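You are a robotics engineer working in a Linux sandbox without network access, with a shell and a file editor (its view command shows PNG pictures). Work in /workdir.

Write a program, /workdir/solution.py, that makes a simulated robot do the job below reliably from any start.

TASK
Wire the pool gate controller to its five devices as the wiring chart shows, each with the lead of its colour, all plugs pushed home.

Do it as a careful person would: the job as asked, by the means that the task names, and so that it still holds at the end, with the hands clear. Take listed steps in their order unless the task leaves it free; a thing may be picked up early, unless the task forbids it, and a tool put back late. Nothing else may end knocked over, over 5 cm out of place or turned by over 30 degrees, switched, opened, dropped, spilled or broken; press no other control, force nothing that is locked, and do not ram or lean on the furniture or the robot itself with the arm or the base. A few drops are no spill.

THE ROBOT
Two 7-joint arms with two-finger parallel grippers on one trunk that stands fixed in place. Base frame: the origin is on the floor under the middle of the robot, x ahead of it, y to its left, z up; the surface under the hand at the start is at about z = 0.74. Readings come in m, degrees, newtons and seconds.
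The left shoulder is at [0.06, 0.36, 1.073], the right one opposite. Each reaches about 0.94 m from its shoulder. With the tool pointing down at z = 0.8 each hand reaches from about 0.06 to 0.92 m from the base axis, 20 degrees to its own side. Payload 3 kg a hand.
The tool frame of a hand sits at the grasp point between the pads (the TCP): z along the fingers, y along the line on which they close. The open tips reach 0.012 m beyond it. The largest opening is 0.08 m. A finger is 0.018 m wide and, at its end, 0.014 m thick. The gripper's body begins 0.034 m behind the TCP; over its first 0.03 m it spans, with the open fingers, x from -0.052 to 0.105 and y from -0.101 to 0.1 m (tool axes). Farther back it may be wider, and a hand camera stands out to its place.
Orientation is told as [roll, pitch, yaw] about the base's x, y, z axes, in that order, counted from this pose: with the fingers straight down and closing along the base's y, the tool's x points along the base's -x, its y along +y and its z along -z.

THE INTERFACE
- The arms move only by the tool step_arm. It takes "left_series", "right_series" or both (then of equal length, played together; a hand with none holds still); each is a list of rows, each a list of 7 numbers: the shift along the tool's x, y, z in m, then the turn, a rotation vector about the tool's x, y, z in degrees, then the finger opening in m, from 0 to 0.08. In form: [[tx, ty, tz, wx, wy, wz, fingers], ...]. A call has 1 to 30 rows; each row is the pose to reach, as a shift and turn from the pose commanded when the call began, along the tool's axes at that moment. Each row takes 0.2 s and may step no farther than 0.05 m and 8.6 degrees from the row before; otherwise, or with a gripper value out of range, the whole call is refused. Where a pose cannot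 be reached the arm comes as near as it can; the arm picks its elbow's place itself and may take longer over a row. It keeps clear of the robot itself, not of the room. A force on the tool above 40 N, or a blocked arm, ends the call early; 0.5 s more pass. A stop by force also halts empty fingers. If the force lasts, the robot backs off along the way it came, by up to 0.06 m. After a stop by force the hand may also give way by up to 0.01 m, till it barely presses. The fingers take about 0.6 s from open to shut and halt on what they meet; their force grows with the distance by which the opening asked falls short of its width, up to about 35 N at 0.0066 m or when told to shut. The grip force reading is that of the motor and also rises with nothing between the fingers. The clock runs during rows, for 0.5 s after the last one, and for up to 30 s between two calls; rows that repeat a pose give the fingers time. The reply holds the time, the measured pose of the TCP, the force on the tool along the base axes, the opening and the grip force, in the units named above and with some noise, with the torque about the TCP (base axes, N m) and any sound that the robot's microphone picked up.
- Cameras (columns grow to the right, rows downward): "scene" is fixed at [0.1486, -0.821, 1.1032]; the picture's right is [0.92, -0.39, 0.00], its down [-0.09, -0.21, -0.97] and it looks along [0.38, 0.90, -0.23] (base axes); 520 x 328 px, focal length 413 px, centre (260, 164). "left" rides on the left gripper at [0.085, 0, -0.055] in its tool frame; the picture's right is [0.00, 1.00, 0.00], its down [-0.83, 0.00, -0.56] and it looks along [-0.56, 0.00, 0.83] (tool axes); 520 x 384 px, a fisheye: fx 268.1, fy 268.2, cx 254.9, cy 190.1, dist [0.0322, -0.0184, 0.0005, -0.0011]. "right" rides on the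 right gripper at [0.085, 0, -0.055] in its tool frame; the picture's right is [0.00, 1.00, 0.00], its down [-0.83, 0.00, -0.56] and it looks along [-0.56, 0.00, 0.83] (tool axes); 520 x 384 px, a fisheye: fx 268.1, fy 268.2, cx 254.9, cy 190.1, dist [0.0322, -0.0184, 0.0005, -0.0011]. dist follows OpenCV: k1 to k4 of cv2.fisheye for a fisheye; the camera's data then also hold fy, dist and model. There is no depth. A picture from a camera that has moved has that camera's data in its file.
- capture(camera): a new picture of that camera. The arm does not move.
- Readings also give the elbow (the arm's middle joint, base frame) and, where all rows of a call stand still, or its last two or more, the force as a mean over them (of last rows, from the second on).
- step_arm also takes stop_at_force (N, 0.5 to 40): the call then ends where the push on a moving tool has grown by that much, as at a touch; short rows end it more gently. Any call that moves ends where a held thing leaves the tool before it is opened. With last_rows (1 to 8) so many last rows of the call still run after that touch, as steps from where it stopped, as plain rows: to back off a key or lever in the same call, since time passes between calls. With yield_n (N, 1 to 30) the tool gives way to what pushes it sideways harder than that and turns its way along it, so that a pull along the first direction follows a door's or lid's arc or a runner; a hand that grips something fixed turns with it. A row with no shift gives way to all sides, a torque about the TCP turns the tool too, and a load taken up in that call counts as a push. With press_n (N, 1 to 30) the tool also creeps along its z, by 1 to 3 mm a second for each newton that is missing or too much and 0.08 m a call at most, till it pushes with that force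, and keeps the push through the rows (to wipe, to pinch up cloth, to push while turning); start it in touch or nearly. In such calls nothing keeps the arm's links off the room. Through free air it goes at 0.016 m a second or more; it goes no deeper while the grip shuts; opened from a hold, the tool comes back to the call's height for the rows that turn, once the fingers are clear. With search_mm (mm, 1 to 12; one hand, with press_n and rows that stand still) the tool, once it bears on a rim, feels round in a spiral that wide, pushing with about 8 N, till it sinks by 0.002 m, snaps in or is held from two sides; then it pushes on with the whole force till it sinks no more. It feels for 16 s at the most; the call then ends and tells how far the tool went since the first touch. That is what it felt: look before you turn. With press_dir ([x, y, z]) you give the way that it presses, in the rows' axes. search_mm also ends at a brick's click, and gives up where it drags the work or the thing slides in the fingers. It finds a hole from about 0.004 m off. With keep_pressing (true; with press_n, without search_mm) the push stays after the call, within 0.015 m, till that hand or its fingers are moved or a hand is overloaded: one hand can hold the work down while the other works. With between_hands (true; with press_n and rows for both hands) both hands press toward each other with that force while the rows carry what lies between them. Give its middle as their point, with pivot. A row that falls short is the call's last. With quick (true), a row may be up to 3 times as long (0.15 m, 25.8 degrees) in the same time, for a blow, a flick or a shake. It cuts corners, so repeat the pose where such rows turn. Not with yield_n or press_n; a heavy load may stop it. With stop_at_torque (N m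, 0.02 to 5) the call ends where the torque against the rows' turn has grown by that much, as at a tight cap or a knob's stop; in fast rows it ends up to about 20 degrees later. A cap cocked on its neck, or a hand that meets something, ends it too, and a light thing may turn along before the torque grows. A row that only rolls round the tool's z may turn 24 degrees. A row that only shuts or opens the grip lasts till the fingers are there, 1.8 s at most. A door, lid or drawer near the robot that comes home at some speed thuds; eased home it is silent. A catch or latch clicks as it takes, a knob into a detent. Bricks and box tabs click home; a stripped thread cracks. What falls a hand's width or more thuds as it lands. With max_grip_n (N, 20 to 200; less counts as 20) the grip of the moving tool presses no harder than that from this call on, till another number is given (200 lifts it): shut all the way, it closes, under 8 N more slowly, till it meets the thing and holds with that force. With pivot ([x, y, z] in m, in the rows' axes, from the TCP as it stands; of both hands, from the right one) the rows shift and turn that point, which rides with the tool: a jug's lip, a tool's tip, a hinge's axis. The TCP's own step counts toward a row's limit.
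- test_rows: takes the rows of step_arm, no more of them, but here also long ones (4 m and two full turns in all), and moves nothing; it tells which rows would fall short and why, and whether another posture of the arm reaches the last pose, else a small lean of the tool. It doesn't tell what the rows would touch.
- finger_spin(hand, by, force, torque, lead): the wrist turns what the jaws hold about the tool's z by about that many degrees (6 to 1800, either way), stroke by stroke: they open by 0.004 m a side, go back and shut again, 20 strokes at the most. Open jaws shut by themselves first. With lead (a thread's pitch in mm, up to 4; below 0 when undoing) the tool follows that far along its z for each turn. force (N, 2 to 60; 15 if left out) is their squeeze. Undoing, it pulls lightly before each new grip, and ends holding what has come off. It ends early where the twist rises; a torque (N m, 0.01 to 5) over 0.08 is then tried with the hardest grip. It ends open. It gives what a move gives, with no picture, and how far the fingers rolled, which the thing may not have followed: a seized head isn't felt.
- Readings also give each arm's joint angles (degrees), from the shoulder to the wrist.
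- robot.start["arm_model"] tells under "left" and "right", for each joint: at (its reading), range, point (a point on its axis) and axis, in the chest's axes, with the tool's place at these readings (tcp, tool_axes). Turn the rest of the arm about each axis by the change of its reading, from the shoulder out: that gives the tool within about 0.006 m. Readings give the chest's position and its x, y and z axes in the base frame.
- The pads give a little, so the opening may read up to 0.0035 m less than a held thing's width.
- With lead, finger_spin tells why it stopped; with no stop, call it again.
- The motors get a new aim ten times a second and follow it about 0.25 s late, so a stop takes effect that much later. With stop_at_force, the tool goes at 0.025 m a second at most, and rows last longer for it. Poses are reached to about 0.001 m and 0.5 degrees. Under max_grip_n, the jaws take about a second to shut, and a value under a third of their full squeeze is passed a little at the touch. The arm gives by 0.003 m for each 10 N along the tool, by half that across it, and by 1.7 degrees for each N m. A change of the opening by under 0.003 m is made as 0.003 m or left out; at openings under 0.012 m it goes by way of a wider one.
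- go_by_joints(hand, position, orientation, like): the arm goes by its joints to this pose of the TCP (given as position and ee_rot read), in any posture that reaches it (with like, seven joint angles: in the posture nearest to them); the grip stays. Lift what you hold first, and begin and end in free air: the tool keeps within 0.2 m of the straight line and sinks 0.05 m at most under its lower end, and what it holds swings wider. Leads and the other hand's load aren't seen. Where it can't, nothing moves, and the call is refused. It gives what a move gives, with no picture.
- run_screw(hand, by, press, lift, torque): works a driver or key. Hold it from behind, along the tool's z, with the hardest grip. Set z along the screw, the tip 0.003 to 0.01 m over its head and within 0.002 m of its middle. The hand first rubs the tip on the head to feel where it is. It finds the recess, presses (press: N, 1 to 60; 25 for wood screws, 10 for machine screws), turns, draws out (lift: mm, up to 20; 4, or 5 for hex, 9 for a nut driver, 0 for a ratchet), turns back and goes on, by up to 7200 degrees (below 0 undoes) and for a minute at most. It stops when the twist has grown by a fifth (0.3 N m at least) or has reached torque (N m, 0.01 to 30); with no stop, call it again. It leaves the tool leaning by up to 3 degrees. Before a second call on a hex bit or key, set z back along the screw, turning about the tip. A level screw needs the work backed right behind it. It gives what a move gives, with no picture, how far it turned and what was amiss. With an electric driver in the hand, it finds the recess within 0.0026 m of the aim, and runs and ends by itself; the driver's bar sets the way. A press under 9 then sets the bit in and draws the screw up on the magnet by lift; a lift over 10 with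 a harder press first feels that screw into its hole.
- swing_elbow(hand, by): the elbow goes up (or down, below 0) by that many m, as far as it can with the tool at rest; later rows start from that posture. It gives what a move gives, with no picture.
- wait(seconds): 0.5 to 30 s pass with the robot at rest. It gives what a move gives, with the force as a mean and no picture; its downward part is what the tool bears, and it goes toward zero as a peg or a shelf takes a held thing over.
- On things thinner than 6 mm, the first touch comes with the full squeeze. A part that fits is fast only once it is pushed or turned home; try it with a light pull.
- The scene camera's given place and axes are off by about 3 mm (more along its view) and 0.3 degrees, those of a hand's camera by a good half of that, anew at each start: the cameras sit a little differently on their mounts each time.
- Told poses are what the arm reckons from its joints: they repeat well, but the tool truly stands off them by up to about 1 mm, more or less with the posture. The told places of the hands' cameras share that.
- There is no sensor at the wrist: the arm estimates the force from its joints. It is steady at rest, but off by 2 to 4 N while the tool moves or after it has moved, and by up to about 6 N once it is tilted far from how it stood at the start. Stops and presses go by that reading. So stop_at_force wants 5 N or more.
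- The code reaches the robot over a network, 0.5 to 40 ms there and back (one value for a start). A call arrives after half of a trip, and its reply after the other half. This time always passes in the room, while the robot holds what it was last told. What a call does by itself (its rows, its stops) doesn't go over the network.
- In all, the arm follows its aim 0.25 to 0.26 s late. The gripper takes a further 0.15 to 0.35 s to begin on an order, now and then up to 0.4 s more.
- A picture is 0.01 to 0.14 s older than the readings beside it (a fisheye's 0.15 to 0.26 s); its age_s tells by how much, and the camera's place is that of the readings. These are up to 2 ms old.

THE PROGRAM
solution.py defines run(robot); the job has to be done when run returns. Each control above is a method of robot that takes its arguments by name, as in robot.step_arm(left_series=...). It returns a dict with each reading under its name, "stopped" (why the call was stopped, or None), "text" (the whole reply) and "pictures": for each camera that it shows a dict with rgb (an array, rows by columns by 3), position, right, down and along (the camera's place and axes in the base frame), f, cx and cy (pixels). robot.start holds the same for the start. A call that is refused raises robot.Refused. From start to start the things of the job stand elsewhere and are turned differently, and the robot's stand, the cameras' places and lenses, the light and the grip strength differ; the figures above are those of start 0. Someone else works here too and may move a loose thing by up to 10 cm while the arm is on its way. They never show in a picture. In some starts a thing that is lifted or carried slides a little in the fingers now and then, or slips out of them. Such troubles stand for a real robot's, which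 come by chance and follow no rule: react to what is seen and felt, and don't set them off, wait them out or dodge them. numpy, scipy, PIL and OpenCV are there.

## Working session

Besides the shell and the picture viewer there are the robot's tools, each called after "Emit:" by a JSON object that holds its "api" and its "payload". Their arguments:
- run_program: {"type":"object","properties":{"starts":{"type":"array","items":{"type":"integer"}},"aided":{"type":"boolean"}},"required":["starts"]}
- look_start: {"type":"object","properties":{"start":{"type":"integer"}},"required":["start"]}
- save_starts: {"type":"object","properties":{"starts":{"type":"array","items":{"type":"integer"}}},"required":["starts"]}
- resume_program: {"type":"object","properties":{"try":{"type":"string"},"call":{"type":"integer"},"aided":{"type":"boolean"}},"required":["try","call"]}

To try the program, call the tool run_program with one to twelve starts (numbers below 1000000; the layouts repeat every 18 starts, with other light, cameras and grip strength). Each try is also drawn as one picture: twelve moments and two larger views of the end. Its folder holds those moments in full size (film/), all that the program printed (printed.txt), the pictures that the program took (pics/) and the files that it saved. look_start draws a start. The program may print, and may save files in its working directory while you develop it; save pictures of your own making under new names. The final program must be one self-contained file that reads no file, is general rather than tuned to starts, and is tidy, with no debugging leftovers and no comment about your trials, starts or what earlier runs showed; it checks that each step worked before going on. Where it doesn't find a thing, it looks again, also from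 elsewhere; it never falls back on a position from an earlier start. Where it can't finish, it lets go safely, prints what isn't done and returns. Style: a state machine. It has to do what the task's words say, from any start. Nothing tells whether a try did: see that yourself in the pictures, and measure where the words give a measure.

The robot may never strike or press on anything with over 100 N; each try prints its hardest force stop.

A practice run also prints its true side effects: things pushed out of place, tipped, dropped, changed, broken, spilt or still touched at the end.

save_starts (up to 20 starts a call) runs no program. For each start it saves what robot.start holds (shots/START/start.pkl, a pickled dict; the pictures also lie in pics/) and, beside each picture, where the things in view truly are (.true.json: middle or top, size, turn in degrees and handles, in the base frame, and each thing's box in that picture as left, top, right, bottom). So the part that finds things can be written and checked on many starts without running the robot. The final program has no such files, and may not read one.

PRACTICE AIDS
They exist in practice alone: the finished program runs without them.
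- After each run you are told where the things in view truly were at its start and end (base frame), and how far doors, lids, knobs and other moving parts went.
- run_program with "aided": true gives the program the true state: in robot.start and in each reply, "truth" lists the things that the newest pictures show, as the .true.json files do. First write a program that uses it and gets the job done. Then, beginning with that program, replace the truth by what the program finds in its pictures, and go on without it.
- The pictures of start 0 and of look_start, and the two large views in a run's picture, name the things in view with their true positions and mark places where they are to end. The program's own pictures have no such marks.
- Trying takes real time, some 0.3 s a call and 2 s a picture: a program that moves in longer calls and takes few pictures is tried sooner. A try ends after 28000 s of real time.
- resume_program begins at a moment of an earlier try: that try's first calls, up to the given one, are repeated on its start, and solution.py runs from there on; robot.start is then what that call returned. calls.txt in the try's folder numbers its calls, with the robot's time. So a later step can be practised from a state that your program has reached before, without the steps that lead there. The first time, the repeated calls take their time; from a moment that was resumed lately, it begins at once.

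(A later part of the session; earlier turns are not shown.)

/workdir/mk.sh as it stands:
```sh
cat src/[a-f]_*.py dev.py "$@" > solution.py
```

```bash
cd /workdir; cat src/a_base.py src/b_panel.py src/c_arm.py
```

```text
"""Wire the pool gate controller to its five devices.

Lengths are in metres, angles in degrees.  The panel frame has its origin on
the table under the controller's middle socket, x into the panel, y to the
left and z up.
"""
import collections
import functools
import itertools

import cv2
import numpy as np
from scipy import ndimage
from scipy.optimize import least_squares
from scipy.spatial.transform import Rotation

HANDS = ("left", "right")
SIDE = {"left": 1.0, "right": -1.0}
UP = np.array([0.0, 0.0, 1.0])
TOOL_DOWN = np.diag([-1.0, 1.0, -1.0])
TABLE_Z = 0.74


# ---------------------------------------------------------------- geometry

def turn(axis, angle):
    return Rotation.from_euler(axis, angle, degrees=True).as_matrix()


def turn_by(vector):
    return Rotation.from_rotvec(vector, degrees=True).as_matrix()


def turn_between(start, end):
    """Rotation vector, in the outer frame, that takes one orientation to another."""
    return Rotation.from_matrix(end @ start.T).as_rotvec(degrees=True)


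def heading(yaw):
    return np.array([np.cos(np.radians(yaw)), np.sin(np.radians(yaw)), 0.0])


def bearing(way):
    return np.degrees(np.arctan2(way[1], way[0]))


def wrap(angle):
    return (angle + 180.0) % 360.0 - 180.0


def camera_behind(lean, yaw):
    """Fingers lean towards `yaw`; the camera trails and looks ahead."""
    return turn("z", yaw) @ turn("y", -lean) @ TOOL_DOWN


@functools.lru_cache(maxsize=None)
def camera_ahead(lean, yaw):
    """Fingers lean towards `yaw`; the camera leads and looks down."""
    return camera_behind(lean, yaw) @ turn("z", 180)


class Frame:
    """An upright frame, given by its place and turn in the base frame."""

    def __init__(self, x=0.0, y=0.0, z=0.0, yaw=0.0):
        self.origin, self.yaw, self.axes = np.array([x, y, z], float), yaw, turn("z", yaw)

    def to_base(self, points):
        return np.asarray(points, float) @ self.axes.T + self.origin

    def from_base(self, points):
        return (np.asarray(points, float) - self.origin) @ self.axes


def grid_of(x, y, z):
    """Points of a plane, in rows and columns; one of the three coordinates is a single number."""
    return np.stack(np.meshgrid(x, y, z, indexing="ij"), -1).squeeze()


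def ray_box(origin, rays, low, high):
    """Distance at which each ray enters an axis-aligned box, inf if it misses."""
    inverse = 1.0 / np.where(np.abs(rays) < 1e-9, 1e-9, rays)
    a, b = (np.asarray(low) - origin) * inverse, (np.asarray(high) - origin) * inverse
    enter, leave = np.minimum(a, b).max(-1), np.maximum(a, b).min(-1)
    return np.where((enter <= leave) & (leave > 0), enter, np.inf)


def box_distance(points, low, high):
    """Signed distance of points from an axis-aligned box."""
    excess = np.maximum(np.asarray(low) - points, points - np.asarray(high))
    return np.linalg.norm(np.maximum(excess, 0), axis=-1) + np.minimum(excess.max(-1), 0)


# ----------------------------------------------------------------- cameras

LENS_AT = np.array([0.085, 0.0, -0.055])
LENS_TILT = 34.2
LENS_AXES = np.array([[0.0, 1.0, 0.0],
                      [-np.cos(np.radians(LENS_TILT)), 0.0, -np.sin(np.radians(LENS_TILT))],
                      [-np.sin(np.radians(LENS_TILT)), 0.0, np.cos(np.radians(LENS_TILT))]])


class View:
    """One picture of a hand's fisheye camera.

    `mount` is the camera's error on its mount: a shift and a rotation vector
    in the camera's own axes.  Places are given in `frame`.
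    """

    _pixel_rays = {}
    _free_pixels = {}

    def __init__(self, picture, hand, opening, mount, frame):
        self.rgb = np.asarray(picture["rgb"])
        self.hand, self.opening = hand, opening
        self.told_place = np.array(picture["position"], float)
        u, _, vt = np.linalg.svd(np.array([picture[k] for k in ("right", "down", "along")], float))
        self.told_axes = u @ vt
        self.focal = np.array([picture["f"], picture.get("fy", picture["f"])])
        self.centre = np.array([picture["cx"], picture["cy"]])
        self.dist = np.array(picture["dist"], float)
        self.settle(mount, frame)

    def settle(self, mount, frame):
        self.place = frame.from_base(self.told_place + mount[:3] @ self.told_axes)
        self.axes = turn_by(mount[3:]).T @ self.told_axes @ frame.axes

    def _stretch(self, angle):
        k, a = self.dist, angle * angle
        return 1 + a * (k[0] + a * (k[1] + a * (k[2] + a * k[3])))

    def project(self, points):
        q = (np.asarray(points, float) - self.place) @ self.axes.T
        radius = np.maximum(np.hypot(q[..., 0], q[..., 1]), 1e-9)
        angle = np.minimum(np.arctan2(radius, q[..., 2]), 1.5)
        return q[..., :2] * (angle * self._stretch(angle) / radius)[..., None] * self.focal + self.centre

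    def _lens_rays(self, pixels):
        m = (np.asarray(pixels, float) - self.centre) / self.focal
        seen = np.maximum(np.linalg.norm(m, axis=-1), 1e-9)
        angle = seen
        for _ in range(5):
            angle = seen / self._stretch(angle)
        return np.concatenate([m * (np.sin(angle) / seen)[..., None], np.cos(angle)[..., None]], -1)

    def _all_lens_rays(self):
        if self.hand not in View._pixel_rays:
            rows, columns = self.rgb.shape[:2]
            grid = np.dstack(np.meshgrid(np.arange(columns), np.arange(rows)))
            View._pixel_rays[self.hand] = self._lens_rays(grid).astype(np.float32)
        return View._pixel_rays[self.hand]

    def rays(self, pixels=None):
        return (self._all_lens_rays() if pixels is None else self._lens_rays(pixels)) @ self.axes

    def on_level(self, pixels, z):
        rays = self.rays(pixels)
        return self.place + rays * ((z - self.place[2]) / np.minimum(rays[..., 2], -1e-3))[..., None]

    def free(self):
        """Pixels that show the room, not the hand or the rim of the lens."""
        key = self.hand, round(self.opening * 500)
        if key not in View._free_pixels:
            lens = self._all_lens_rays()
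            rays, half = lens @ LENS_AXES, self.opening / 2
            hidden = lens[..., 2] < np.cos(np.radians(59))
            for low, high in (([-0.02, -0.11, -0.12], [0.02, 0.11, -0.032]),
                              ([-0.011, half - 0.003, -0.012], [0.011, half + 0.017, 0.014]),
                              ([-0.013, half + 0.001, -0.04], [0.013, half + 0.029, -0.008])):
                for mirror in ([1, 1, 1], [1, -1, 1]):
                    hidden |= np.isfinite(ray_box(LENS_AT, rays * mirror, low, high))
            View._free_pixels[key] = ~hidden
        return View._free_pixels[key]

    def sample(self, image, points):
        """Values of an image of this view at the places of 3D points (a 2D grid of them)."""
        at = self.project(points).astype(np.float32)
        return cv2.remap(np.asarray(image, np.float32), at[..., 0], at[..., 1], cv2.INTER_LINEAR)

    def grey(self):
        return self.rgb.astype(np.float32).mean(2)


# -------------------------------------------------------------------- arms

# All work is done in one family of postures, with the elbow out to the side.
ELBOW_OUT = np.array([-55.0, 52.0, 62.0, 130.0, -90.0, 55.0, -45.0])
WORK_LOW = np.array([-150.0, 15.0, -20.0, 25.0, -156.0, 12.0, -195.0])
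WORK_HIGH = np.array([60.0, 92.0, 150.0, 161.0, 30.0, 160.0, 108.0])


class Chain:
    """Kinematics of one arm."""

    def __init__(self, start, hand, frame):
        model, chest = start["arm_model"][hand], np.array(start["chest position"])
        self.zero, self.limits = np.array(model["at"]), np.array(model["range"])
        self.points, self.tcp = frame.from_base(chest + model["point"]), frame.from_base(chest + model["tcp"])
        self.tool = (model["tool_axes"] @ frame.axes).T
        axes = model["axis"] @ frame.axes
        self.axes = axes / np.linalg.norm(axes, axis=1, keepdims=True)

    def forward(self, joints):
        """Tool place and orientation, and each joint's point and axis."""
        turns = turn_by(self.axes * (joints - self.zero)[:, None])
        rotation, shift, points, axes = np.eye(3), np.zeros(3), [], []
        for point, axis, own in zip(self.points, self.axes, turns):
            points.append(rotation @ point + shift)
            axes.append(rotation @ axis)
            shift = shift + rotation @ (point - own @ point)
            rotation = rotation @ own
        return rotation @ self.tcp + shift, rotation @ self.tool, np.array(points), np.array(axes)

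    def solve(self, place, orientation, joints, low, high, like=None):
        """Joint angles within the limits for a pose, or None.  They are drawn towards `like`."""
        joints = np.clip(joints, low, high)
        for step in range(60):
            at, facing, points, axes = self.forward(joints)
            miss = np.r_[place - at, 0.3 * np.radians(turn_between(facing, orientation))]
            settling = like is None or step > 20
            if settling and np.linalg.norm(miss) < 3e-4:
                return joints
            jacobian, moving = np.vstack([np.cross(axes, at - points).T, 0.3 * axes.T]), np.ones(7)
            for _ in range(2):
                used = jacobian * moving
                inverse = used.T @ np.linalg.inv(used @ used.T + 1e-4 * np.eye(6))
                change = np.degrees(inverse @ miss)
                if not settling:
                    change += 0.3 * (np.diag(moving) - inverse @ used) @ (like - joints)
                moving *= ~((joints <= low) & (change < 0) | (joints >= high) & (change > 0))
            joints = np.clip(joints + change * min(1.0, 15.0 / max(np.abs(change).max(), 1e-9)), low, high)
        return None


# ------------------------------------------------------------------- panel

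SOCKET_HEIGHT = 0.050
BOARD = (np.array([0.060, -0.43, 0.0]), np.array([0.085, 0.43, 0.47]))

# Housings from left to right: middle, width, height, grey value of the face.
HOUSINGS = {"power supply": (0.335, 0.105, 0.090, 75),
            "card reader": (0.215, 0.070, 0.120, 35),
            "controller": (0.000, 0.250, 0.140, 135),
            "exit button": (-0.210, 0.070, 0.116, 130),
            "gate strike": (-0.295, 0.045, 0.130, 135),
            "network box": (-0.375, 0.070, 0.084, 190)}
PORTS = {"EXIT": 0.090, "POWER": 0.045, "NETWORK": 0.0, "STRIKE": -0.045, "READER": -0.090}

# The wiring chart: lead colour, controller port, device, kind of plug.
CHART = {"green": ("EXIT", "exit button", "jack"),
         "red": ("POWER", "power supply", "barrel"),
         "yellow": ("NETWORK", "network box", "flat"),
         "orange": ("STRIKE", "gate strike", "barrel"),
         "blue": ("READER", "card reader", "flat")}

# Width, height and length of each kind of plug's metal tip.
TIPS = {"jack": (0.0035, 0.0035, 0.014), "barrel": (0.0055, 0.0055, 0.010), "flat": (0.0117, 0.008, 0.013)}


# Every socket by name: its place along the panel and the lead that belongs in it.
SOCKETS = {}
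for _colour, (_port, _device, _) in CHART.items():
    SOCKETS[_device] = HOUSINGS[_device][0], _colour
    SOCKETS[_port] = PORTS[_port], _colour


def socket_place(name):
    return np.array([0.0, SOCKETS[name][0], SOCKET_HEIGHT])


def fixed_boxes(seated=()):
    """Low and high corners of the board, the housings and what stands out from them."""
    boxes = [BOARD] + [([0.0, y - width / 2, 0.0], [0.06, y + width / 2, height])
                       for y, width, height, _ in HOUSINGS.values()]
    for name, half, bottom, top, depth in (("exit button", 0.018, 0.07, 0.106, 0.014),
                                           ("gate strike", 0.014, 0.074, 0.114, 0.008)):
        boxes.append(([-depth, HOUSINGS[name][0] - half, bottom], [0.0, HOUSINGS[name][0] + half, top]))
    return boxes + [(socket_place(name) - [0.048, 0.008, 0.008], socket_place(name) + [0.0, 0.008, 0.008])
                    for name in seated]


def draw_panel(y, z):
    """Grey sketch of the panel's front at the given places, and where it is defined."""
    y, z = np.meshgrid(y, z)
    sketch = np.where(z < 0.02, 95.0, 65.0)

    def paint(middle, width, bottom, top, grey):
        sketch[(np.abs(y - middle) <= width / 2) & (z >= bottom) & (z <= top)] = grey

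    for name, (middle, width, height, grey) in HOUSINGS.items():
        paint(middle, width, 0.0, height, grey)
        if name != "controller":
            paint(middle, min(0.054, width - 0.006), 0.006, 0.031, max(140, grey))
    paint(0.0, 0.170, 0.108, 0.128, 55)
    paint(0.0, 0.222, 0.069, 0.083, 150)
    paint(0.0, 0.185, 0.011, 0.023, 100)
    paint(HOUSINGS["exit button"][0], 0.030, 0.073, 0.103, 70)
    paint(HOUSINGS["gate strike"][0], 0.028, 0.074, 0.114, 65)
    sketch[z < 0] = 130
    return sketch.astype(np.float32)


def find_panel(views):
    """Sweep a sketch of the panel over the room; return the best place and its correlation."""
    def sweep(xs, ys, yaws, pitch):
        z = np.arange(0.128, -0.012, -pitch)
        own = np.arange(-0.42, 0.39, pitch)
        wide = ys[0] + own[0] + pitch * np.arange(len(own) + round((ys[1] - ys[0]) / pitch))
        sketch = cv2.GaussianBlur(draw_panel(own, z), (0, 0), 1.0)
        ones, best = np.ones_like(sketch), (-1.0, None)
        images = [np.dstack([cv2.GaussianBlur(v.grey(), (0, 0), 250 * pitch), v.free()]) for v in views]
        for x, yaw in itertools.product(xs, yaws):
            grid, total = Frame(x, 0.0, TABLE_Z, yaw).to_base(grid_of(0.0, wide, z).swapaxes(0, 1)), 0.0
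            for view, image in zip(views, images):
                grey, seen = np.moveaxis(view.sample(image, grid), -1, 0)
                seen = (seen > 0.99).astype(np.float32)
                n, g, gg, s, ss, gs = (cv2.matchTemplate(a, b, cv2.TM_CCORR)[0].astype(float) for a, b in (
                    (seen, ones), (seen * grey, ones), (seen * grey ** 2, ones),
                    (seen, sketch), (seen, sketch ** 2), (seen * grey, sketch)))
                n = np.maximum(n, 1)
                spread = np.sqrt(np.maximum(gg - g * g / n, 4 * n) * np.maximum(ss - s * s / n, 4 * n))
                total = total + (gs - g * s / n) / spread * np.minimum(1, n / (0.5 * sketch.size))
            k = int(np.argmax(total))
            if total[k] / len(views) > best[0]:
                best = total[k] / len(views), (x, ys[0] + k * pitch, yaw)
        return best

    _, (x, y, yaw) = sweep(np.arange(0.48, 0.95, 0.015), (-0.3, 0.35), np.arange(-12, 13, 3), 0.008)
    score, (x, y, yaw) = sweep(x + np.arange(-4, 5) * 0.004, (y - 0.024, y + 0.024),
                               yaw + np.arange(-4, 5) * 0.6, 0.003)
    return Frame(*Frame(x, 0.0, TABLE_Z, yaw).to_base([0.0, y, 0.0]), yaw), score


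def peak(scores):
    """Column, row and height of the highest inner peak, to a fraction of a cell."""
    row, column = np.unravel_index(np.argmax(scores[1:-1, 1:-1]), np.subtract(scores.shape, 2))
    near = scores[row:row + 3, column:column + 3]
    offsets = [np.clip((a - c) / min(2 * (a - 2 * b + c), -1e-9), -1, 1) for a, b, c in (near[1], near[:, 1])]
    return column + 1 + offsets[0], row + 1 + offsets[1], near[1, 1]


def sight_socket(view, name, reach):
    """Pixel at which a view shows an empty socket, or None."""
    pitch, (_, middle, level) = 0.0005, socket_place(name)
    kind = CHART[SOCKETS[name][1]][2]
    half = 32 if name == "card reader" else 21 if kind == "flat" else 15
    y, z = np.abs(np.meshgrid(*[pitch * np.arange(-half, half + 1)] * 2))
    width, height, _ = np.add(TIPS[kind], 0.001) / 2
    if name == "card reader":
        shape = np.abs(np.maximum(y, z) - 0.0118) < 0.0016
    else:
        shape = (y > width) | (z > height) if kind == "flat" else np.hypot(y, z) > width
    steps = pitch * np.arange(-half - round(reach / pitch), half + round(reach / pitch) + 1)
    grid = grid_of(0.0, middle + steps, level + steps).swapaxes(0, 1)
    sight = view.place - socket_place(name)
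    if np.linalg.norm(sight) > min(0.4, -sight[0] / 0.42):
        return None
    grey, free = np.moveaxis(view.sample(np.dstack([view.grey(), view.free()]), grid), -1, 0)
    template = cv2.GaussianBlur(shape.astype(np.float32), (0, 0), 1.6)
    scores = cv2.matchTemplate(np.ascontiguousarray(grey), template, cv2.TM_CCOEFF_NORMED)
    column, row, score = peak(scores)
    if score < 0.7 or free[int(row):int(row) + 2 * half, int(column):int(column) + 2 * half].mean() < 0.9:
        return None
    return view.project([0.0, middle + steps[half] + pitch * column, level + steps[half] + pitch * row])


def calibrate(views, panel, level_spread):
    """Fit the panel's place and both cameras' mounts to the sockets seen in the views.

    Returns the panel, the mounts and the number of sightings that agree with them.
    """
    spread = np.array([0.002, 0.002, 0.003, 0.2, 0.2, 0.2] * 2)

    def unpack(values):
        frame, mounts = Frame(*values[:3] / 1000, values[3]), dict(zip(HANDS, (values[4:] * spread).reshape(2, 6)))
        for view in views:
            view.settle(mounts[view.hand], frame)
        return frame, mounts

    def misses(values):
        unpack(values)
        return np.array([view.project(socket_place(name)) - pixel for view, name, pixel in sightings])

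    values = first = np.r_[panel.origin * 1000, panel.yaw, np.zeros(12)]
    for reach in (0.012, 0.004):
        panel, mounts = unpack(values)
        sightings = [(view, name, sight_socket(view, name, reach)) for view in views for name in SOCKETS]
        sightings = [sighting for sighting in sightings if sighting[2] is not None]
        if len(sightings) < 8:
            return panel, mounts, 0
        values = least_squares(lambda v: np.r_[misses(v).ravel() / 0.5, v[4:], (v - first)[2] / 1000 / level_spread],
                               values, loss="soft_l1", f_scale=1.5).x
    return *unpack(values), int((np.linalg.norm(misses(values), axis=1) < 1.5).sum())


class Trouble(Exception):
    """A move did not go as planned."""


class Arm:
    """Moves one hand and keeps track of the pose last commanded."""

    def __init__(self, robot, hand):
        self.robot, self.hand, self.side = robot, hand, SIDE[hand]
        self.reply, self.frame, self.heard = robot.start, Frame(), set()
        self.opening = min(0.08, self.read("grip_width"))
        self.place, self.facing = self.measured()
        self.settle(np.zeros(6), self.frame)

    def settle(self, mount, frame):
        """Work in `frame` from now on, with this correction for the camera's mount."""
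        self.place = frame.from_base(self.frame.to_base(self.place))
        self.facing = frame.axes.T @ self.frame.axes @ self.facing
        self.mount, self.frame, self.chain = mount, frame, Chain(self.robot.start, self.hand, frame)
        self._reachable = {}

    def read(self, name):
        return self.reply[f"{self.hand}_{name}"]

    def measured(self):
        return (self.frame.from_base(self.read("position")),
                self.frame.axes.T @ turn("xyz", self.read("ee_rot")) @ TOOL_DOWN)

    def force(self):
        return self.read("force") @ self.frame.axes

    def posture(self, place, facing, onward=()):
        """Working joint angles for a pose, from which the arm can go on through more poses; else None."""
        for wrist in (0.0, 90.0, -90.0):
            joints = self.chain.solve(place, facing, ELBOW_OUT + np.eye(7)[6] * wrist, WORK_LOW, WORK_HIGH, ELBOW_OUT)
            if self.follow(onward, joints) is not None:
                return joints
        return None

    def follow(self, poses, joints):
        """Joint angles after gliding from `joints` through some poses, or None if a joint runs out."""
        for place, facing in poses:
            joints = None if joints is None else self.chain.solve(place, facing, joints, WORK_LOW, WORK_HIGH)
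        return joints

    def reaches(self, place, facing, onward=()):
        key = len(onward), *np.round(np.r_[place / 0.02, facing[:, 1:].ravel() / 0.12]).astype(int)
        if key not in self._reachable:
            self._reachable[key] = self.posture(place, facing, onward) is not None
        return self._reachable[key]

    def swing(self, place, facing, joints=None, splits=3):
        """Go to a pose in free air by the joints, keeping near the straight line."""
        joints = self.posture(place, facing) if joints is None else joints
        if joints is None:
            return self.glide((place, facing))
        now, line = np.array(self.read("joint angles")), place - self.place
        way = np.array([self.chain.forward(q)[0] for q in np.linspace(now, joints, 9)]) - self.place
        share = np.clip(way @ line / max(line @ line, 1e-9), 0, 1)
        if splits and np.linalg.norm(way - share[:, None] * line, axis=1).max() > 0.03:
            middle, (low, high) = self.place + line / 2, self.chain.limits.T
            between = self.chain.forward((now + joints) / 2)[1]
            halfway = self.chain.solve(middle, between, (now + joints) / 2, low + 4, high - 4)
            if halfway is not None:
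                return (self.swing(middle, between, halfway, splits - 1)
                        and self.swing(place, facing, joints, splits - 1))
        angles = Rotation.from_matrix(self.frame.axes @ facing @ TOOL_DOWN).as_euler("xyz", degrees=True)
        try:
            self.reply = self._call("go_by_joints", hand=self.hand, position=self.frame.to_base(place).tolist(),
                                    orientation=angles.tolist(), like=joints.tolist())
        except self.robot.Refused:
            return self.glide((place, facing))
        return self._arrived(place, facing)

    def glide(self, *poses, stride=0.04, twist=7.0, opening=None, hold=0, **options):
        """Go straight through (place, orientation) poses; tell whether the last was reached."""
        self.opening = self.opening if opening is None else opening
        path = [(self.place, self.facing)]
        for place, facing in poses:
            begin, first = path[-1]
            shift, spin = place - begin, turn_between(first, facing)
            count = int(np.ceil(max(np.linalg.norm(shift) / stride, np.linalg.norm(spin) / twist, 1)))
            path += [(begin + shift * k / count, turn_by(spin * k / count) @ first) for k in range(1, count + 1)]
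        path = path[1:] + path[-1:] * hold
        for part in (path[k:k + 30] for k in range(0, len(path), 30)):
            rows = [np.r_[(place - self.place) @ self.facing, turn_between(self.facing, facing) @ self.facing,
                          self.opening].tolist() for place, facing in part]
            self.reply = self._call("step_arm", **{f"{self.hand}_series": rows}, **options)
            if not self._arrived(*part[-1], pressed="press_n" in options):
                return False
        return True

    def tow(self, poses, force):
        """Go slowly through poses with a lead in the jaws; give way where it twice holds the hand back."""
        for pose in poses:
            begin, stop = self.place, None
            while not self.glide(pose, stride=0.025, stop_at_force=force):
                if not self.reply["stopped"] and self.swing(*pose):
                    break
                if "force" not in (self.reply["stopped"] or ""):
                    return False
                if stop and (np.linalg.norm(self.place - stop[0])
                             + np.linalg.norm(turn_between(self.facing, stop[1])) / 1000) < 0.015:
                    way = begin - self.place
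                    self.shift(way * min(1.0, 0.05 / max(np.linalg.norm(way), 1e-9)), stride=0.02)
                    return False
                stop = self.place, self.facing
        return True

    def shift(self, by, **options):
        return self.glide((self.place + by, self.facing), **options)

    def grip(self, opening):
        self.glide(opening=opening, hold=2)
        return self.read("grip_width")

    def press(self, direction, force, *poses, hold=6, **options):
        self.glide(*poses, hold=hold, press_n=force, press_dir=(direction @ self.facing).tolist(), **options)

    def look(self):
        self.reply = self._call("wait", seconds=0.5)
        self.place, self.facing = self.measured()
        picture = self._call("capture", camera=self.hand)["pictures"][self.hand]
        return View(picture, self.hand, self.read("grip_width"), self.mount, self.frame)

    def _call(self, control, **arguments):
        reply = getattr(self.robot, control)(**arguments)
        for line in reply.get("text", "").splitlines():
            if line.startswith("heard"):
                self.heard |= {sound for sound in ("snap", "pop") if sound in line}
        return reply

    def _arrived(self, place, facing, pressed=False):
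        at, now = self.measured()
        there = (not self.reply["stopped"] and np.linalg.norm(at - place) < 0.004
                 and np.linalg.norm(turn_between(now, facing)) < 3)
        self.place, self.facing = (place, facing) if there and not pressed else (at, now)
        return there


def camera_at(eye, facing):
    """Tool pose that puts the camera at `eye`."""
    return eye - facing @ LENS_AT, facing


def outlook(y, height=0.27):
    """Tool pose from which the camera sees the table from its edge to the panel."""
    return camera_at(np.array([-0.2, y, height]), camera_behind(-10, 0))
```

```bash
cd /workdir; cat src/d_sight.py
```

```text
# ------------------------------------------------------------ seeing leads

# Hue and usual saturation of each lead, with the table taken as neutral.
TINTS = {"red": (27.7, 1.15), "orange": (43.3, 0.95), "yellow": (71.5, 0.75),
         "green": (163.5, 0.55), "blue": (-112.5, 0.72)}
TABLE_EDGE = -0.27
BODY_HALF = np.array([0.0135, 0.0075, 0.0075])
BOOT_END = -0.023
CABLE_RADIUS = 0.0022
STATIONS = np.arange(-0.032, 0.023, 0.001)


def corners(low, high):
    return np.array(list(itertools.product(*zip(low, high))))


BODY_POINTS = np.vstack([corners(-half, half) for half in BODY_HALF - 0.002 * (1 - np.eye(3))])
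BOOT_POINTS = np.vstack([corners([x, -r, -r], [x, r, r]) for x, r in ((-0.012, 0.0045), (BOOT_END - 0.004, 0.003))])


def tip_points(colour):
    width, height, length = TIPS[CHART[colour][2]]
    return corners([BODY_HALF[0], -width / 2, -height / 2], [BODY_HALF[0] + length, width / 2, height / 2])


class Picture:
    """A view with the leads' colours picked out."""

    def __init__(self, view):
        self.view, self.free = view, view.free()
        ground = view.on_level(None, 0.0)
        table = self.free & (ground[..., 0] < 0) & (ground[..., 0] > TABLE_EDGE) & (np.abs(ground[..., 1]) < 0.55)
        white = np.median(view.rgb[table if table.sum() > 3000 else self.free], axis=0)
        red, green, blue = np.moveaxis((view.rgb / np.maximum(white, 1)).astype(np.float32), -1, 0)
        self.tint = np.dstack([red - green, (red + green) / 2 - blue])
        smooth = cv2.GaussianBlur(np.dstack([self.tint, (red + green + blue) / 3]), (0, 0), 0.6)
        hue = np.degrees(np.arctan2(smooth[..., 1], smooth[..., 0]))
        saturation = np.hypot(smooth[..., 0], smooth[..., 1]) / (smooth[..., 2] + 0.05)
        off = np.array([np.abs(wrap(hue - own)) for own, _ in TINTS.values()])
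        self.cover = {colour: ((off.argmin(0) == k) & (off[k] < 25)) * np.clip(saturation / usual * 3 - 0.6, 0, 1)
                      for k, (colour, (_, usual)) in enumerate(TINTS.items())}

    def foreign(self, colour):
        """Cover by the leads of all other colours."""
        return np.max([cover for other, cover in self.cover.items() if other != colour], axis=0)

    def strength(self, colour):
        """How much of a colour each pixel holds; it mixes linearly at edges."""
        return self.tint @ heading(TINTS[colour][0])[:2].astype(np.float32)


def read_pixels(image, pixels):
    return ndimage.map_coordinates(image, np.moveaxis(pixels, -1, 0)[::-1], output=float, order=1)


class Plug:
    """A plug's place (the middle of its body) and axes (x towards the tip)."""

    def __init__(self, colour, place, axes):
        self.colour, self.place, self.axes = colour, np.array(place, float), axes
        self.yaw = bearing(axes[:, 0])
        self.cable, self.socket, self.covered, self.seen = None, None, None, True

    def points(self, own):
        return np.asarray(own) @ self.axes.T + self.place

    def changed(self, change):
        """The plug shifted (in mm) and turned, both in its own axes."""
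        return Plug(self.colour, self.points(change[:3] / 1000), self.axes @ turn_by(change[3:]))


def outline_edges(picture, plug, reach):
    """Where a picture shows the edge of a plug's body near its expected outline.

    Returns points of the body, their outward normals and the pixels found
    for them, and the number of points that were looked for.
    """
    view = picture.view
    pixels = view.project(plug.points(BODY_POINTS))
    ring = cv2.convexHull(pixels.astype(np.float32), returnPoints=False)[:, 0]
    own, normals = [], []
    for a, b in zip(ring, np.roll(ring, -1)):
        edge = pixels[b] - pixels[a]
        count = int(np.linalg.norm(edge) / 1.5)
        own += [BODY_POINTS[a] + (BODY_POINTS[b] - BODY_POINTS[a]) * (k + 0.5) / count for k in range(count)]
        normals += [np.array([edge[1], -edge[0]]) / max(np.linalg.norm(edge), 1e-9)] * count
    own, normals = np.reshape(own, (-1, 3)), np.reshape(normals, (-1, 2))
    at = view.project(plug.points(own))
    wanted = read_pixels(picture.free, at) > 0.5
    for part in (BOOT_POINTS, tip_points(plug.colour)):
        shape = cv2.convexHull(view.project(plug.points(part)).astype(np.float32))
        wanted &= np.array([cv2.pointPolygonTest(shape, tuple(p), True) < -1 for p in at], bool)
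    own, normals, at = own[wanted], normals[wanted], at[wanted]

    span = max(reach * view.focal[0] / np.linalg.norm(plug.place - view.place), 1.5) + 2
    steps = np.arange(-span, span + 0.01, 0.5)
    lines = at[:, None] + steps[:, None] * normals[:, None]
    level, cover = read_pixels(picture.strength(plug.colour), lines), read_pixels(picture.cover[plug.colour], lines)
    each = np.arange(len(at))
    best = np.argmax((level[:, :-8] - level[:, 8:]) * (cover[:, :-8] > 0.5) * (cover[:, 8:] < 0.5)
                     + 0.5 * (level[:, 3:-5] - level[:, 5:-3]), axis=1)
    window = level[each[:, None], best[:, None] + np.arange(9)]
    fall = window[:, 0] - window[:, -1]
    inside = np.clip((window - window[:, -1:]) / np.maximum(fall, 1e-6)[:, None], 0, 1).sum(1)
    offset = steps[best] + 0.5 * (inside - 0.5)
    found = (cover[each, best] > 0.5) & (cover[each, best + 8] < 0.5) & (fall > 0.04)
    return own[found], normals[found], (at + offset[:, None] * normals)[found], len(at)


def fit_plug(pictures, guess, spread, reaches=(0.005, 0.002, 0.001)):
    """Fit a plug's outline to pictures, keeping within about `spread` of the guess.

    Returns the plug and the share of its outline that the pictures bear out.
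    """
    def misses(change):
        plug = guess.changed(change * spread)
        return np.concatenate([((picture.view.project(plug.points(own)) - found) * normals).sum(1)
                               for picture, (own, normals, found, _) in zip(pictures, edges)])

    change = np.zeros(6)
    for reach in reaches:
        edges = [outline_edges(picture, guess.changed(change * spread), reach) for picture in pictures]
        change = least_squares(lambda c: np.r_[misses(c) / 0.8, c], change, loss="soft_l1", f_scale=0.8, max_nfev=8).x
    return guess.changed(change * spread), (np.abs(misses(change)) < 1).sum() / max(sum(e[3] for e in edges), 20)


def colour_share(picture, plug):
    """How much of the top of a plug's body has the plug's colour in a picture."""
    top = plug.points(grid_of(np.linspace(-0.011, 0.011, 9), np.linspace(-0.005, 0.005, 5), BODY_HALF[2]))
    return picture.view.sample(picture.cover[plug.colour], top).mean()


def cover_along(picture, plug):
    """How surely, from 0 to 1, another lead lies over a plug at each of its STATIONS."""
    top = grid_of(STATIONS, [-0.004, 0.0, 0.004], BODY_HALF[2])
    top[np.abs(STATIONS) > BODY_HALF[0], :, 1:] = 0.0, 0.002
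    foreign = picture.view.sample(picture.foreign(plug.colour), plug.points(top))
    return np.clip(3 * ndimage.uniform_filter1d(foreign, 3, axis=0).max(1) - 1.2, 0, 1)


class Plan:
    """The leads as seen from above, put together from several pictures."""

    PITCH = 0.002
    X, Y = np.arange(TABLE_EDGE, 0.06, PITCH), np.arange(-0.66, 0.66, PITCH)

    def __init__(self, pictures, seated):
        self.pictures, self.boxes = pictures, fixed_boxes(seated)
        self.cables, self.bodies = self._layer(CABLE_RADIUS, 6), self._layer(BODY_HALF[2], 6)
        # With the pictures weighed more evenly, only cables that lie on the table show in full.
        self.grounded = {colour: layer ** 2 for colour, layer in self._layer(CABLE_RADIUS, 1).items()}

    def _layer(self, z, falloff):
        """Each colour's cover of the level at a height; a picture counts by a power of its nearness."""
        grid = grid_of(self.X, self.Y, z)
        open_table = np.min([box_distance(grid, *box) for box in self.boxes], axis=0) > 0.001
        sums, total = dict.fromkeys(TINTS, 0.0), 1e-9
        for picture in self.pictures:
            view = picture.view
            sight = grid - view.place
            weight = (view.sample(picture.free, grid) > 0.99) * open_table / np.linalg.norm(sight, axis=-1) ** falloff
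            for box in self.boxes:
                behind = grid[..., 0] > box[0][0] - 0.01
                weight[behind] *= ray_box(view.place, sight[behind], *box) > 1
            total = total + weight
            for colour in TINTS:
                sums[colour] = sums[colour] + weight * view.sample(picture.cover[colour], grid)
        return {colour: (sums[colour] / total).astype(np.float32) for colour in TINTS}

    def read(self, layer, points):
        cells = (np.asarray(points)[..., :2] - [self.X[0], self.Y[0]]) / self.PITCH
        return read_pixels(layer, cells[..., ::-1])

    def witnesses(self, place, count=2):
        """The nearest pictures that show a place."""
        showing = [picture for picture in self.pictures if read_pixels(
            picture.free, picture.view.project(place + corners(-BODY_HALF, BODY_HALF))).mean() > 0.7]
        return sorted(showing, key=lambda picture: np.linalg.norm(picture.view.place - place))[:count]

    def find_plugs(self, colour, count):
        """Patches of a colour that may be plugs lying on the table, each with its merit from 0 to 3."""
        left, grid, found = self.bodies[colour].copy(), grid_of(self.X, self.Y, BODY_HALF[2]), []
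        for _ in range(count + 4):
            thick = cv2.GaussianBlur(left, (0, 0), 0.005 / self.PITCH)
            if thick.max() < 0.36 or sum(merit > 2.2 for merit, _ in found) >= count:
                break
            plug = self._lay_plug(colour, grid[np.unravel_index(np.argmax(thick), thick.shape)])
            pictures = self.witnesses(plug.place)
            if pictures:
                plug, support = fit_plug(pictures, plug, np.array([4, 4, 0.3, 0.5, 0.5, 8]))
                found.append((thick.max() + support + colour_share(pictures[0], plug), plug))
            left[box_distance((grid - plug.place) @ plug.axes, [BOOT_END, 0, 0], BODY_HALF * [1, 0, 0]) < 0.015] = 0
        return found

    def find_exit(self, colour):
        """A stand-in for a plug, where its cable runs off the table or between the housings; else None."""
        grid = grid_of(self.X, self.Y, BODY_HALF[2])
        at_edge = 0.004 - np.abs(grid[..., 0] - TABLE_EDGE - 0.01)
        beyond = np.maximum(at_edge, grid[..., 0]) * (self.cables[colour] > 0.6)
        place = grid[np.unravel_index(np.argmax(beyond), beyond.shape)]
        if beyond.max() <= 0:
            return None
        way = self._follow(colour, place, range(0, 360, 30))
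        yaw = bearing(place - way[min(2, len(way) - 1)])
        return Plug(colour, place - BOOT_END * heading(yaw), turn("z", yaw))

    def _lay_plug(self, colour, near):
        """The best way to lay a plug's shape over a thick patch of its colour."""
        body = grid_of(np.linspace(-0.011, 0.011, 7), [-0.005, 0.0, 0.005], 0.0).reshape(-1, 3)
        boot = grid_of(np.linspace(-0.03, -0.016, 5), 0.0, 0.0)
        beside = grid_of(np.linspace(-0.011, 0.011, 7), [-0.013, 0.013], 0.0).reshape(-1, 3)
        ahead = grid_of([0.019, 0.023, 0.028], [-0.003, 0.003], 0.0).reshape(-1, 3)
        yaws = np.arange(-180, 180, 6)
        places = near + grid_of(np.arange(-4, 5) * 0.002, np.arange(-4, 5) * 0.002, 0.0).reshape(-1, 3)
        score = sum(weight * self.read(self.bodies[colour], places[:, None, None]
                                       + part @ turn("z", yaws[:, None]).swapaxes(1, 2)).mean(-1)
                    for weight, part in ((1.5, body), (0.6, boot), (-0.6, beside), (-0.6, ahead)))
        k, j = np.unravel_index(np.argmax(score), score.shape)
        return Plug(colour, places[k], turn("z", yaws[j]))

    def trace_cable(self, plug):
        """Points along a plug's cable: from its boot, or else from the nearest place at which the cable shows."""
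        way = self._follow(plug.colour, plug.points([BOOT_END, 0, 0]), [plug.yaw + 180])
        grid = grid_of(self.X, self.Y, CABLE_RADIUS)
        distance = np.linalg.norm(grid - plug.place, axis=-1)
        showing = (self.cables[plug.colour] > 0.35) & (distance > 0.035) & (distance < 0.12)
        if len(way) > 15 or not showing.any():
            return way
        start = grid[showing][np.argmin(distance[showing])]
        return max(way, self._follow(plug.colour, start, bearing(start - plug.place) + np.arange(-60, 61, 20)), key=len)

    def _follow(self, colour, start, yaws, length=0.36, step=0.006):
        """Follow a cable over the table, setting out in one of some directions, until it is lost."""
        layer = cv2.GaussianBlur(self.cables[colour], (0, 0), 0.8) ** 0.7
        ways = [(0.0, yaw, [np.r_[start[:2], CABLE_RADIUS]]) for yaw in yaws]
        for _ in range(int(length / step)):
            options = [(score - (bend / 40) ** 2, yaw + bend, way + [way[-1] + step * heading(yaw + bend)])
                       for score, yaw, way in ways for bend in range(-30, 31, 10)]
            gains = self.read(layer, [way[-1] for _, _, way in options])
            ways = sorted(((s + g, yaw, way) for (s, yaw, way), g in zip(options, gains)), key=lambda w: -w[0])[:25]
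        way = np.array(ways[0][2])
        lost = ndimage.maximum_filter1d(self.read(layer, way), 9, origin=-4) < 0.25
        return way[:max(np.argmax(lost), 1)] if lost.any() else way


# Rows of points along the edges between the body's facets that show from above.
FACET_EDGES = np.array([np.linspace([x, side * y, z], [x + 10, side * y, z], 7) for side in (1, -1)
                        for y, z in ((5.25, 7.5), (7.5, 5.25)) for x in (-10.5, 0.5)]
                       + [np.linspace([x, -4.5, z], [x, 4.5, z], 7)
                          for x, z in ((11.25, 7.5), (13.5, 5.25))]) / 1000


def fit_facets(picture, guess, spread):
    """Fit a plug that is seen from close above by the edges of its facets.

    `spread` tells how far it may be from the guess, as in Plug.changed.
    Returns None if the picture shows no such plug.
    """
    view, steps, each = picture.view, np.arange(-300, 301) / 10, np.arange(len(FACET_EDGES))
    image = cv2.GaussianBlur(view.rgb.astype(np.float32), (0, 0), 0.6) / max(view.rgb.mean(), 1)

    def middles(change):
        return view.project(guess.changed(change * spread).points(FACET_EDGES)).mean(1)

    change = np.zeros(6)
    for reach in (2.5, 0.6, 0.0):
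        pixels = view.project(guess.changed(change * spread).points(FACET_EDGES))
        normals = (pixels[:, -1] - pixels[:, 0])[:, ::-1] * [1, -1]
        normals /= np.linalg.norm(normals, axis=1, keepdims=True)
        lines = (pixels[:, None] + steps[:, None, None] * normals[:, None, None]).astype(np.float32)
        profiles = np.array([cv2.remap(image, line, None, cv2.INTER_CUBIC).mean(1) for line in lines])
        strength = np.linalg.norm(np.roll(profiles, 5, 1) - np.roll(profiles, -5, 1), axis=-1)
        slopes = np.array([((middles(change + step) - middles(change)) * normals).sum(1) for step in np.eye(6)])
        counts = [41, 21, 7, 1, 5, 3]
        trials = reach * np.array(list(itertools.product(*(np.linspace(-1, 1, n) * (n > 1) for n in counts))))
        cells = np.clip(np.round((trials @ slopes - steps[0]) * 10).astype(int), 20, len(steps) - 21)
        best = np.argmax(np.sqrt(strength[each, cells] + 0.01).sum(1) - 0.02 * ((change + trials) ** 2).sum(1))
        near = np.argmax(strength[each[:, None], cells[best][:, None] + np.arange(-12, 13)], axis=1)
        peaks = cells[best] + near - 12
        weights = np.clip(strength[each, peaks] / 0.1, 0, 1) * (near % 24 > 0)
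        found = pixels.mean(1) + steps[peaks, None] * normals
        change = least_squares(lambda c: np.r_[((middles(c) - found) * normals).sum(1) * weights / 0.25, c],
                               change + trials[best], loss="soft_l1").x
    plug = guess.changed(change * spread)
    return plug if colour_share(picture, plug) > 0.4 and weights.mean() > 0.4 else None


def tip_is_level(picture, plug):
    """Whether a flat tip shows its wide side to a camera above it."""
    width, height, length = TIPS["flat"]
    across = np.arange(-45, 46) * 0.0002

    def edge_strength(wide, high):
        face = plug.points(grid_of(BODY_HALF[0] + length * np.linspace(0.25, 0.8, 8), across, high / 2))
        slope = np.abs(np.gradient(picture.view.sample(picture.view.grey(), face).mean(0)))
        shifts = np.arange(-3, 4) * 0.0002
        return np.sqrt(np.interp(shifts - wide / 2, across, slope) * np.interp(shifts + wide / 2, across, slope)).max()

    return edge_strength(width, height) > 0.7 * edge_strength(height, width)
```

```bash
cd /workdir; sh mk.sh dev2.py; python -c "import solution"; cp -r src src_034; ls runs | tail -3
```

```text
033_start63
033_start65
033_start71
```

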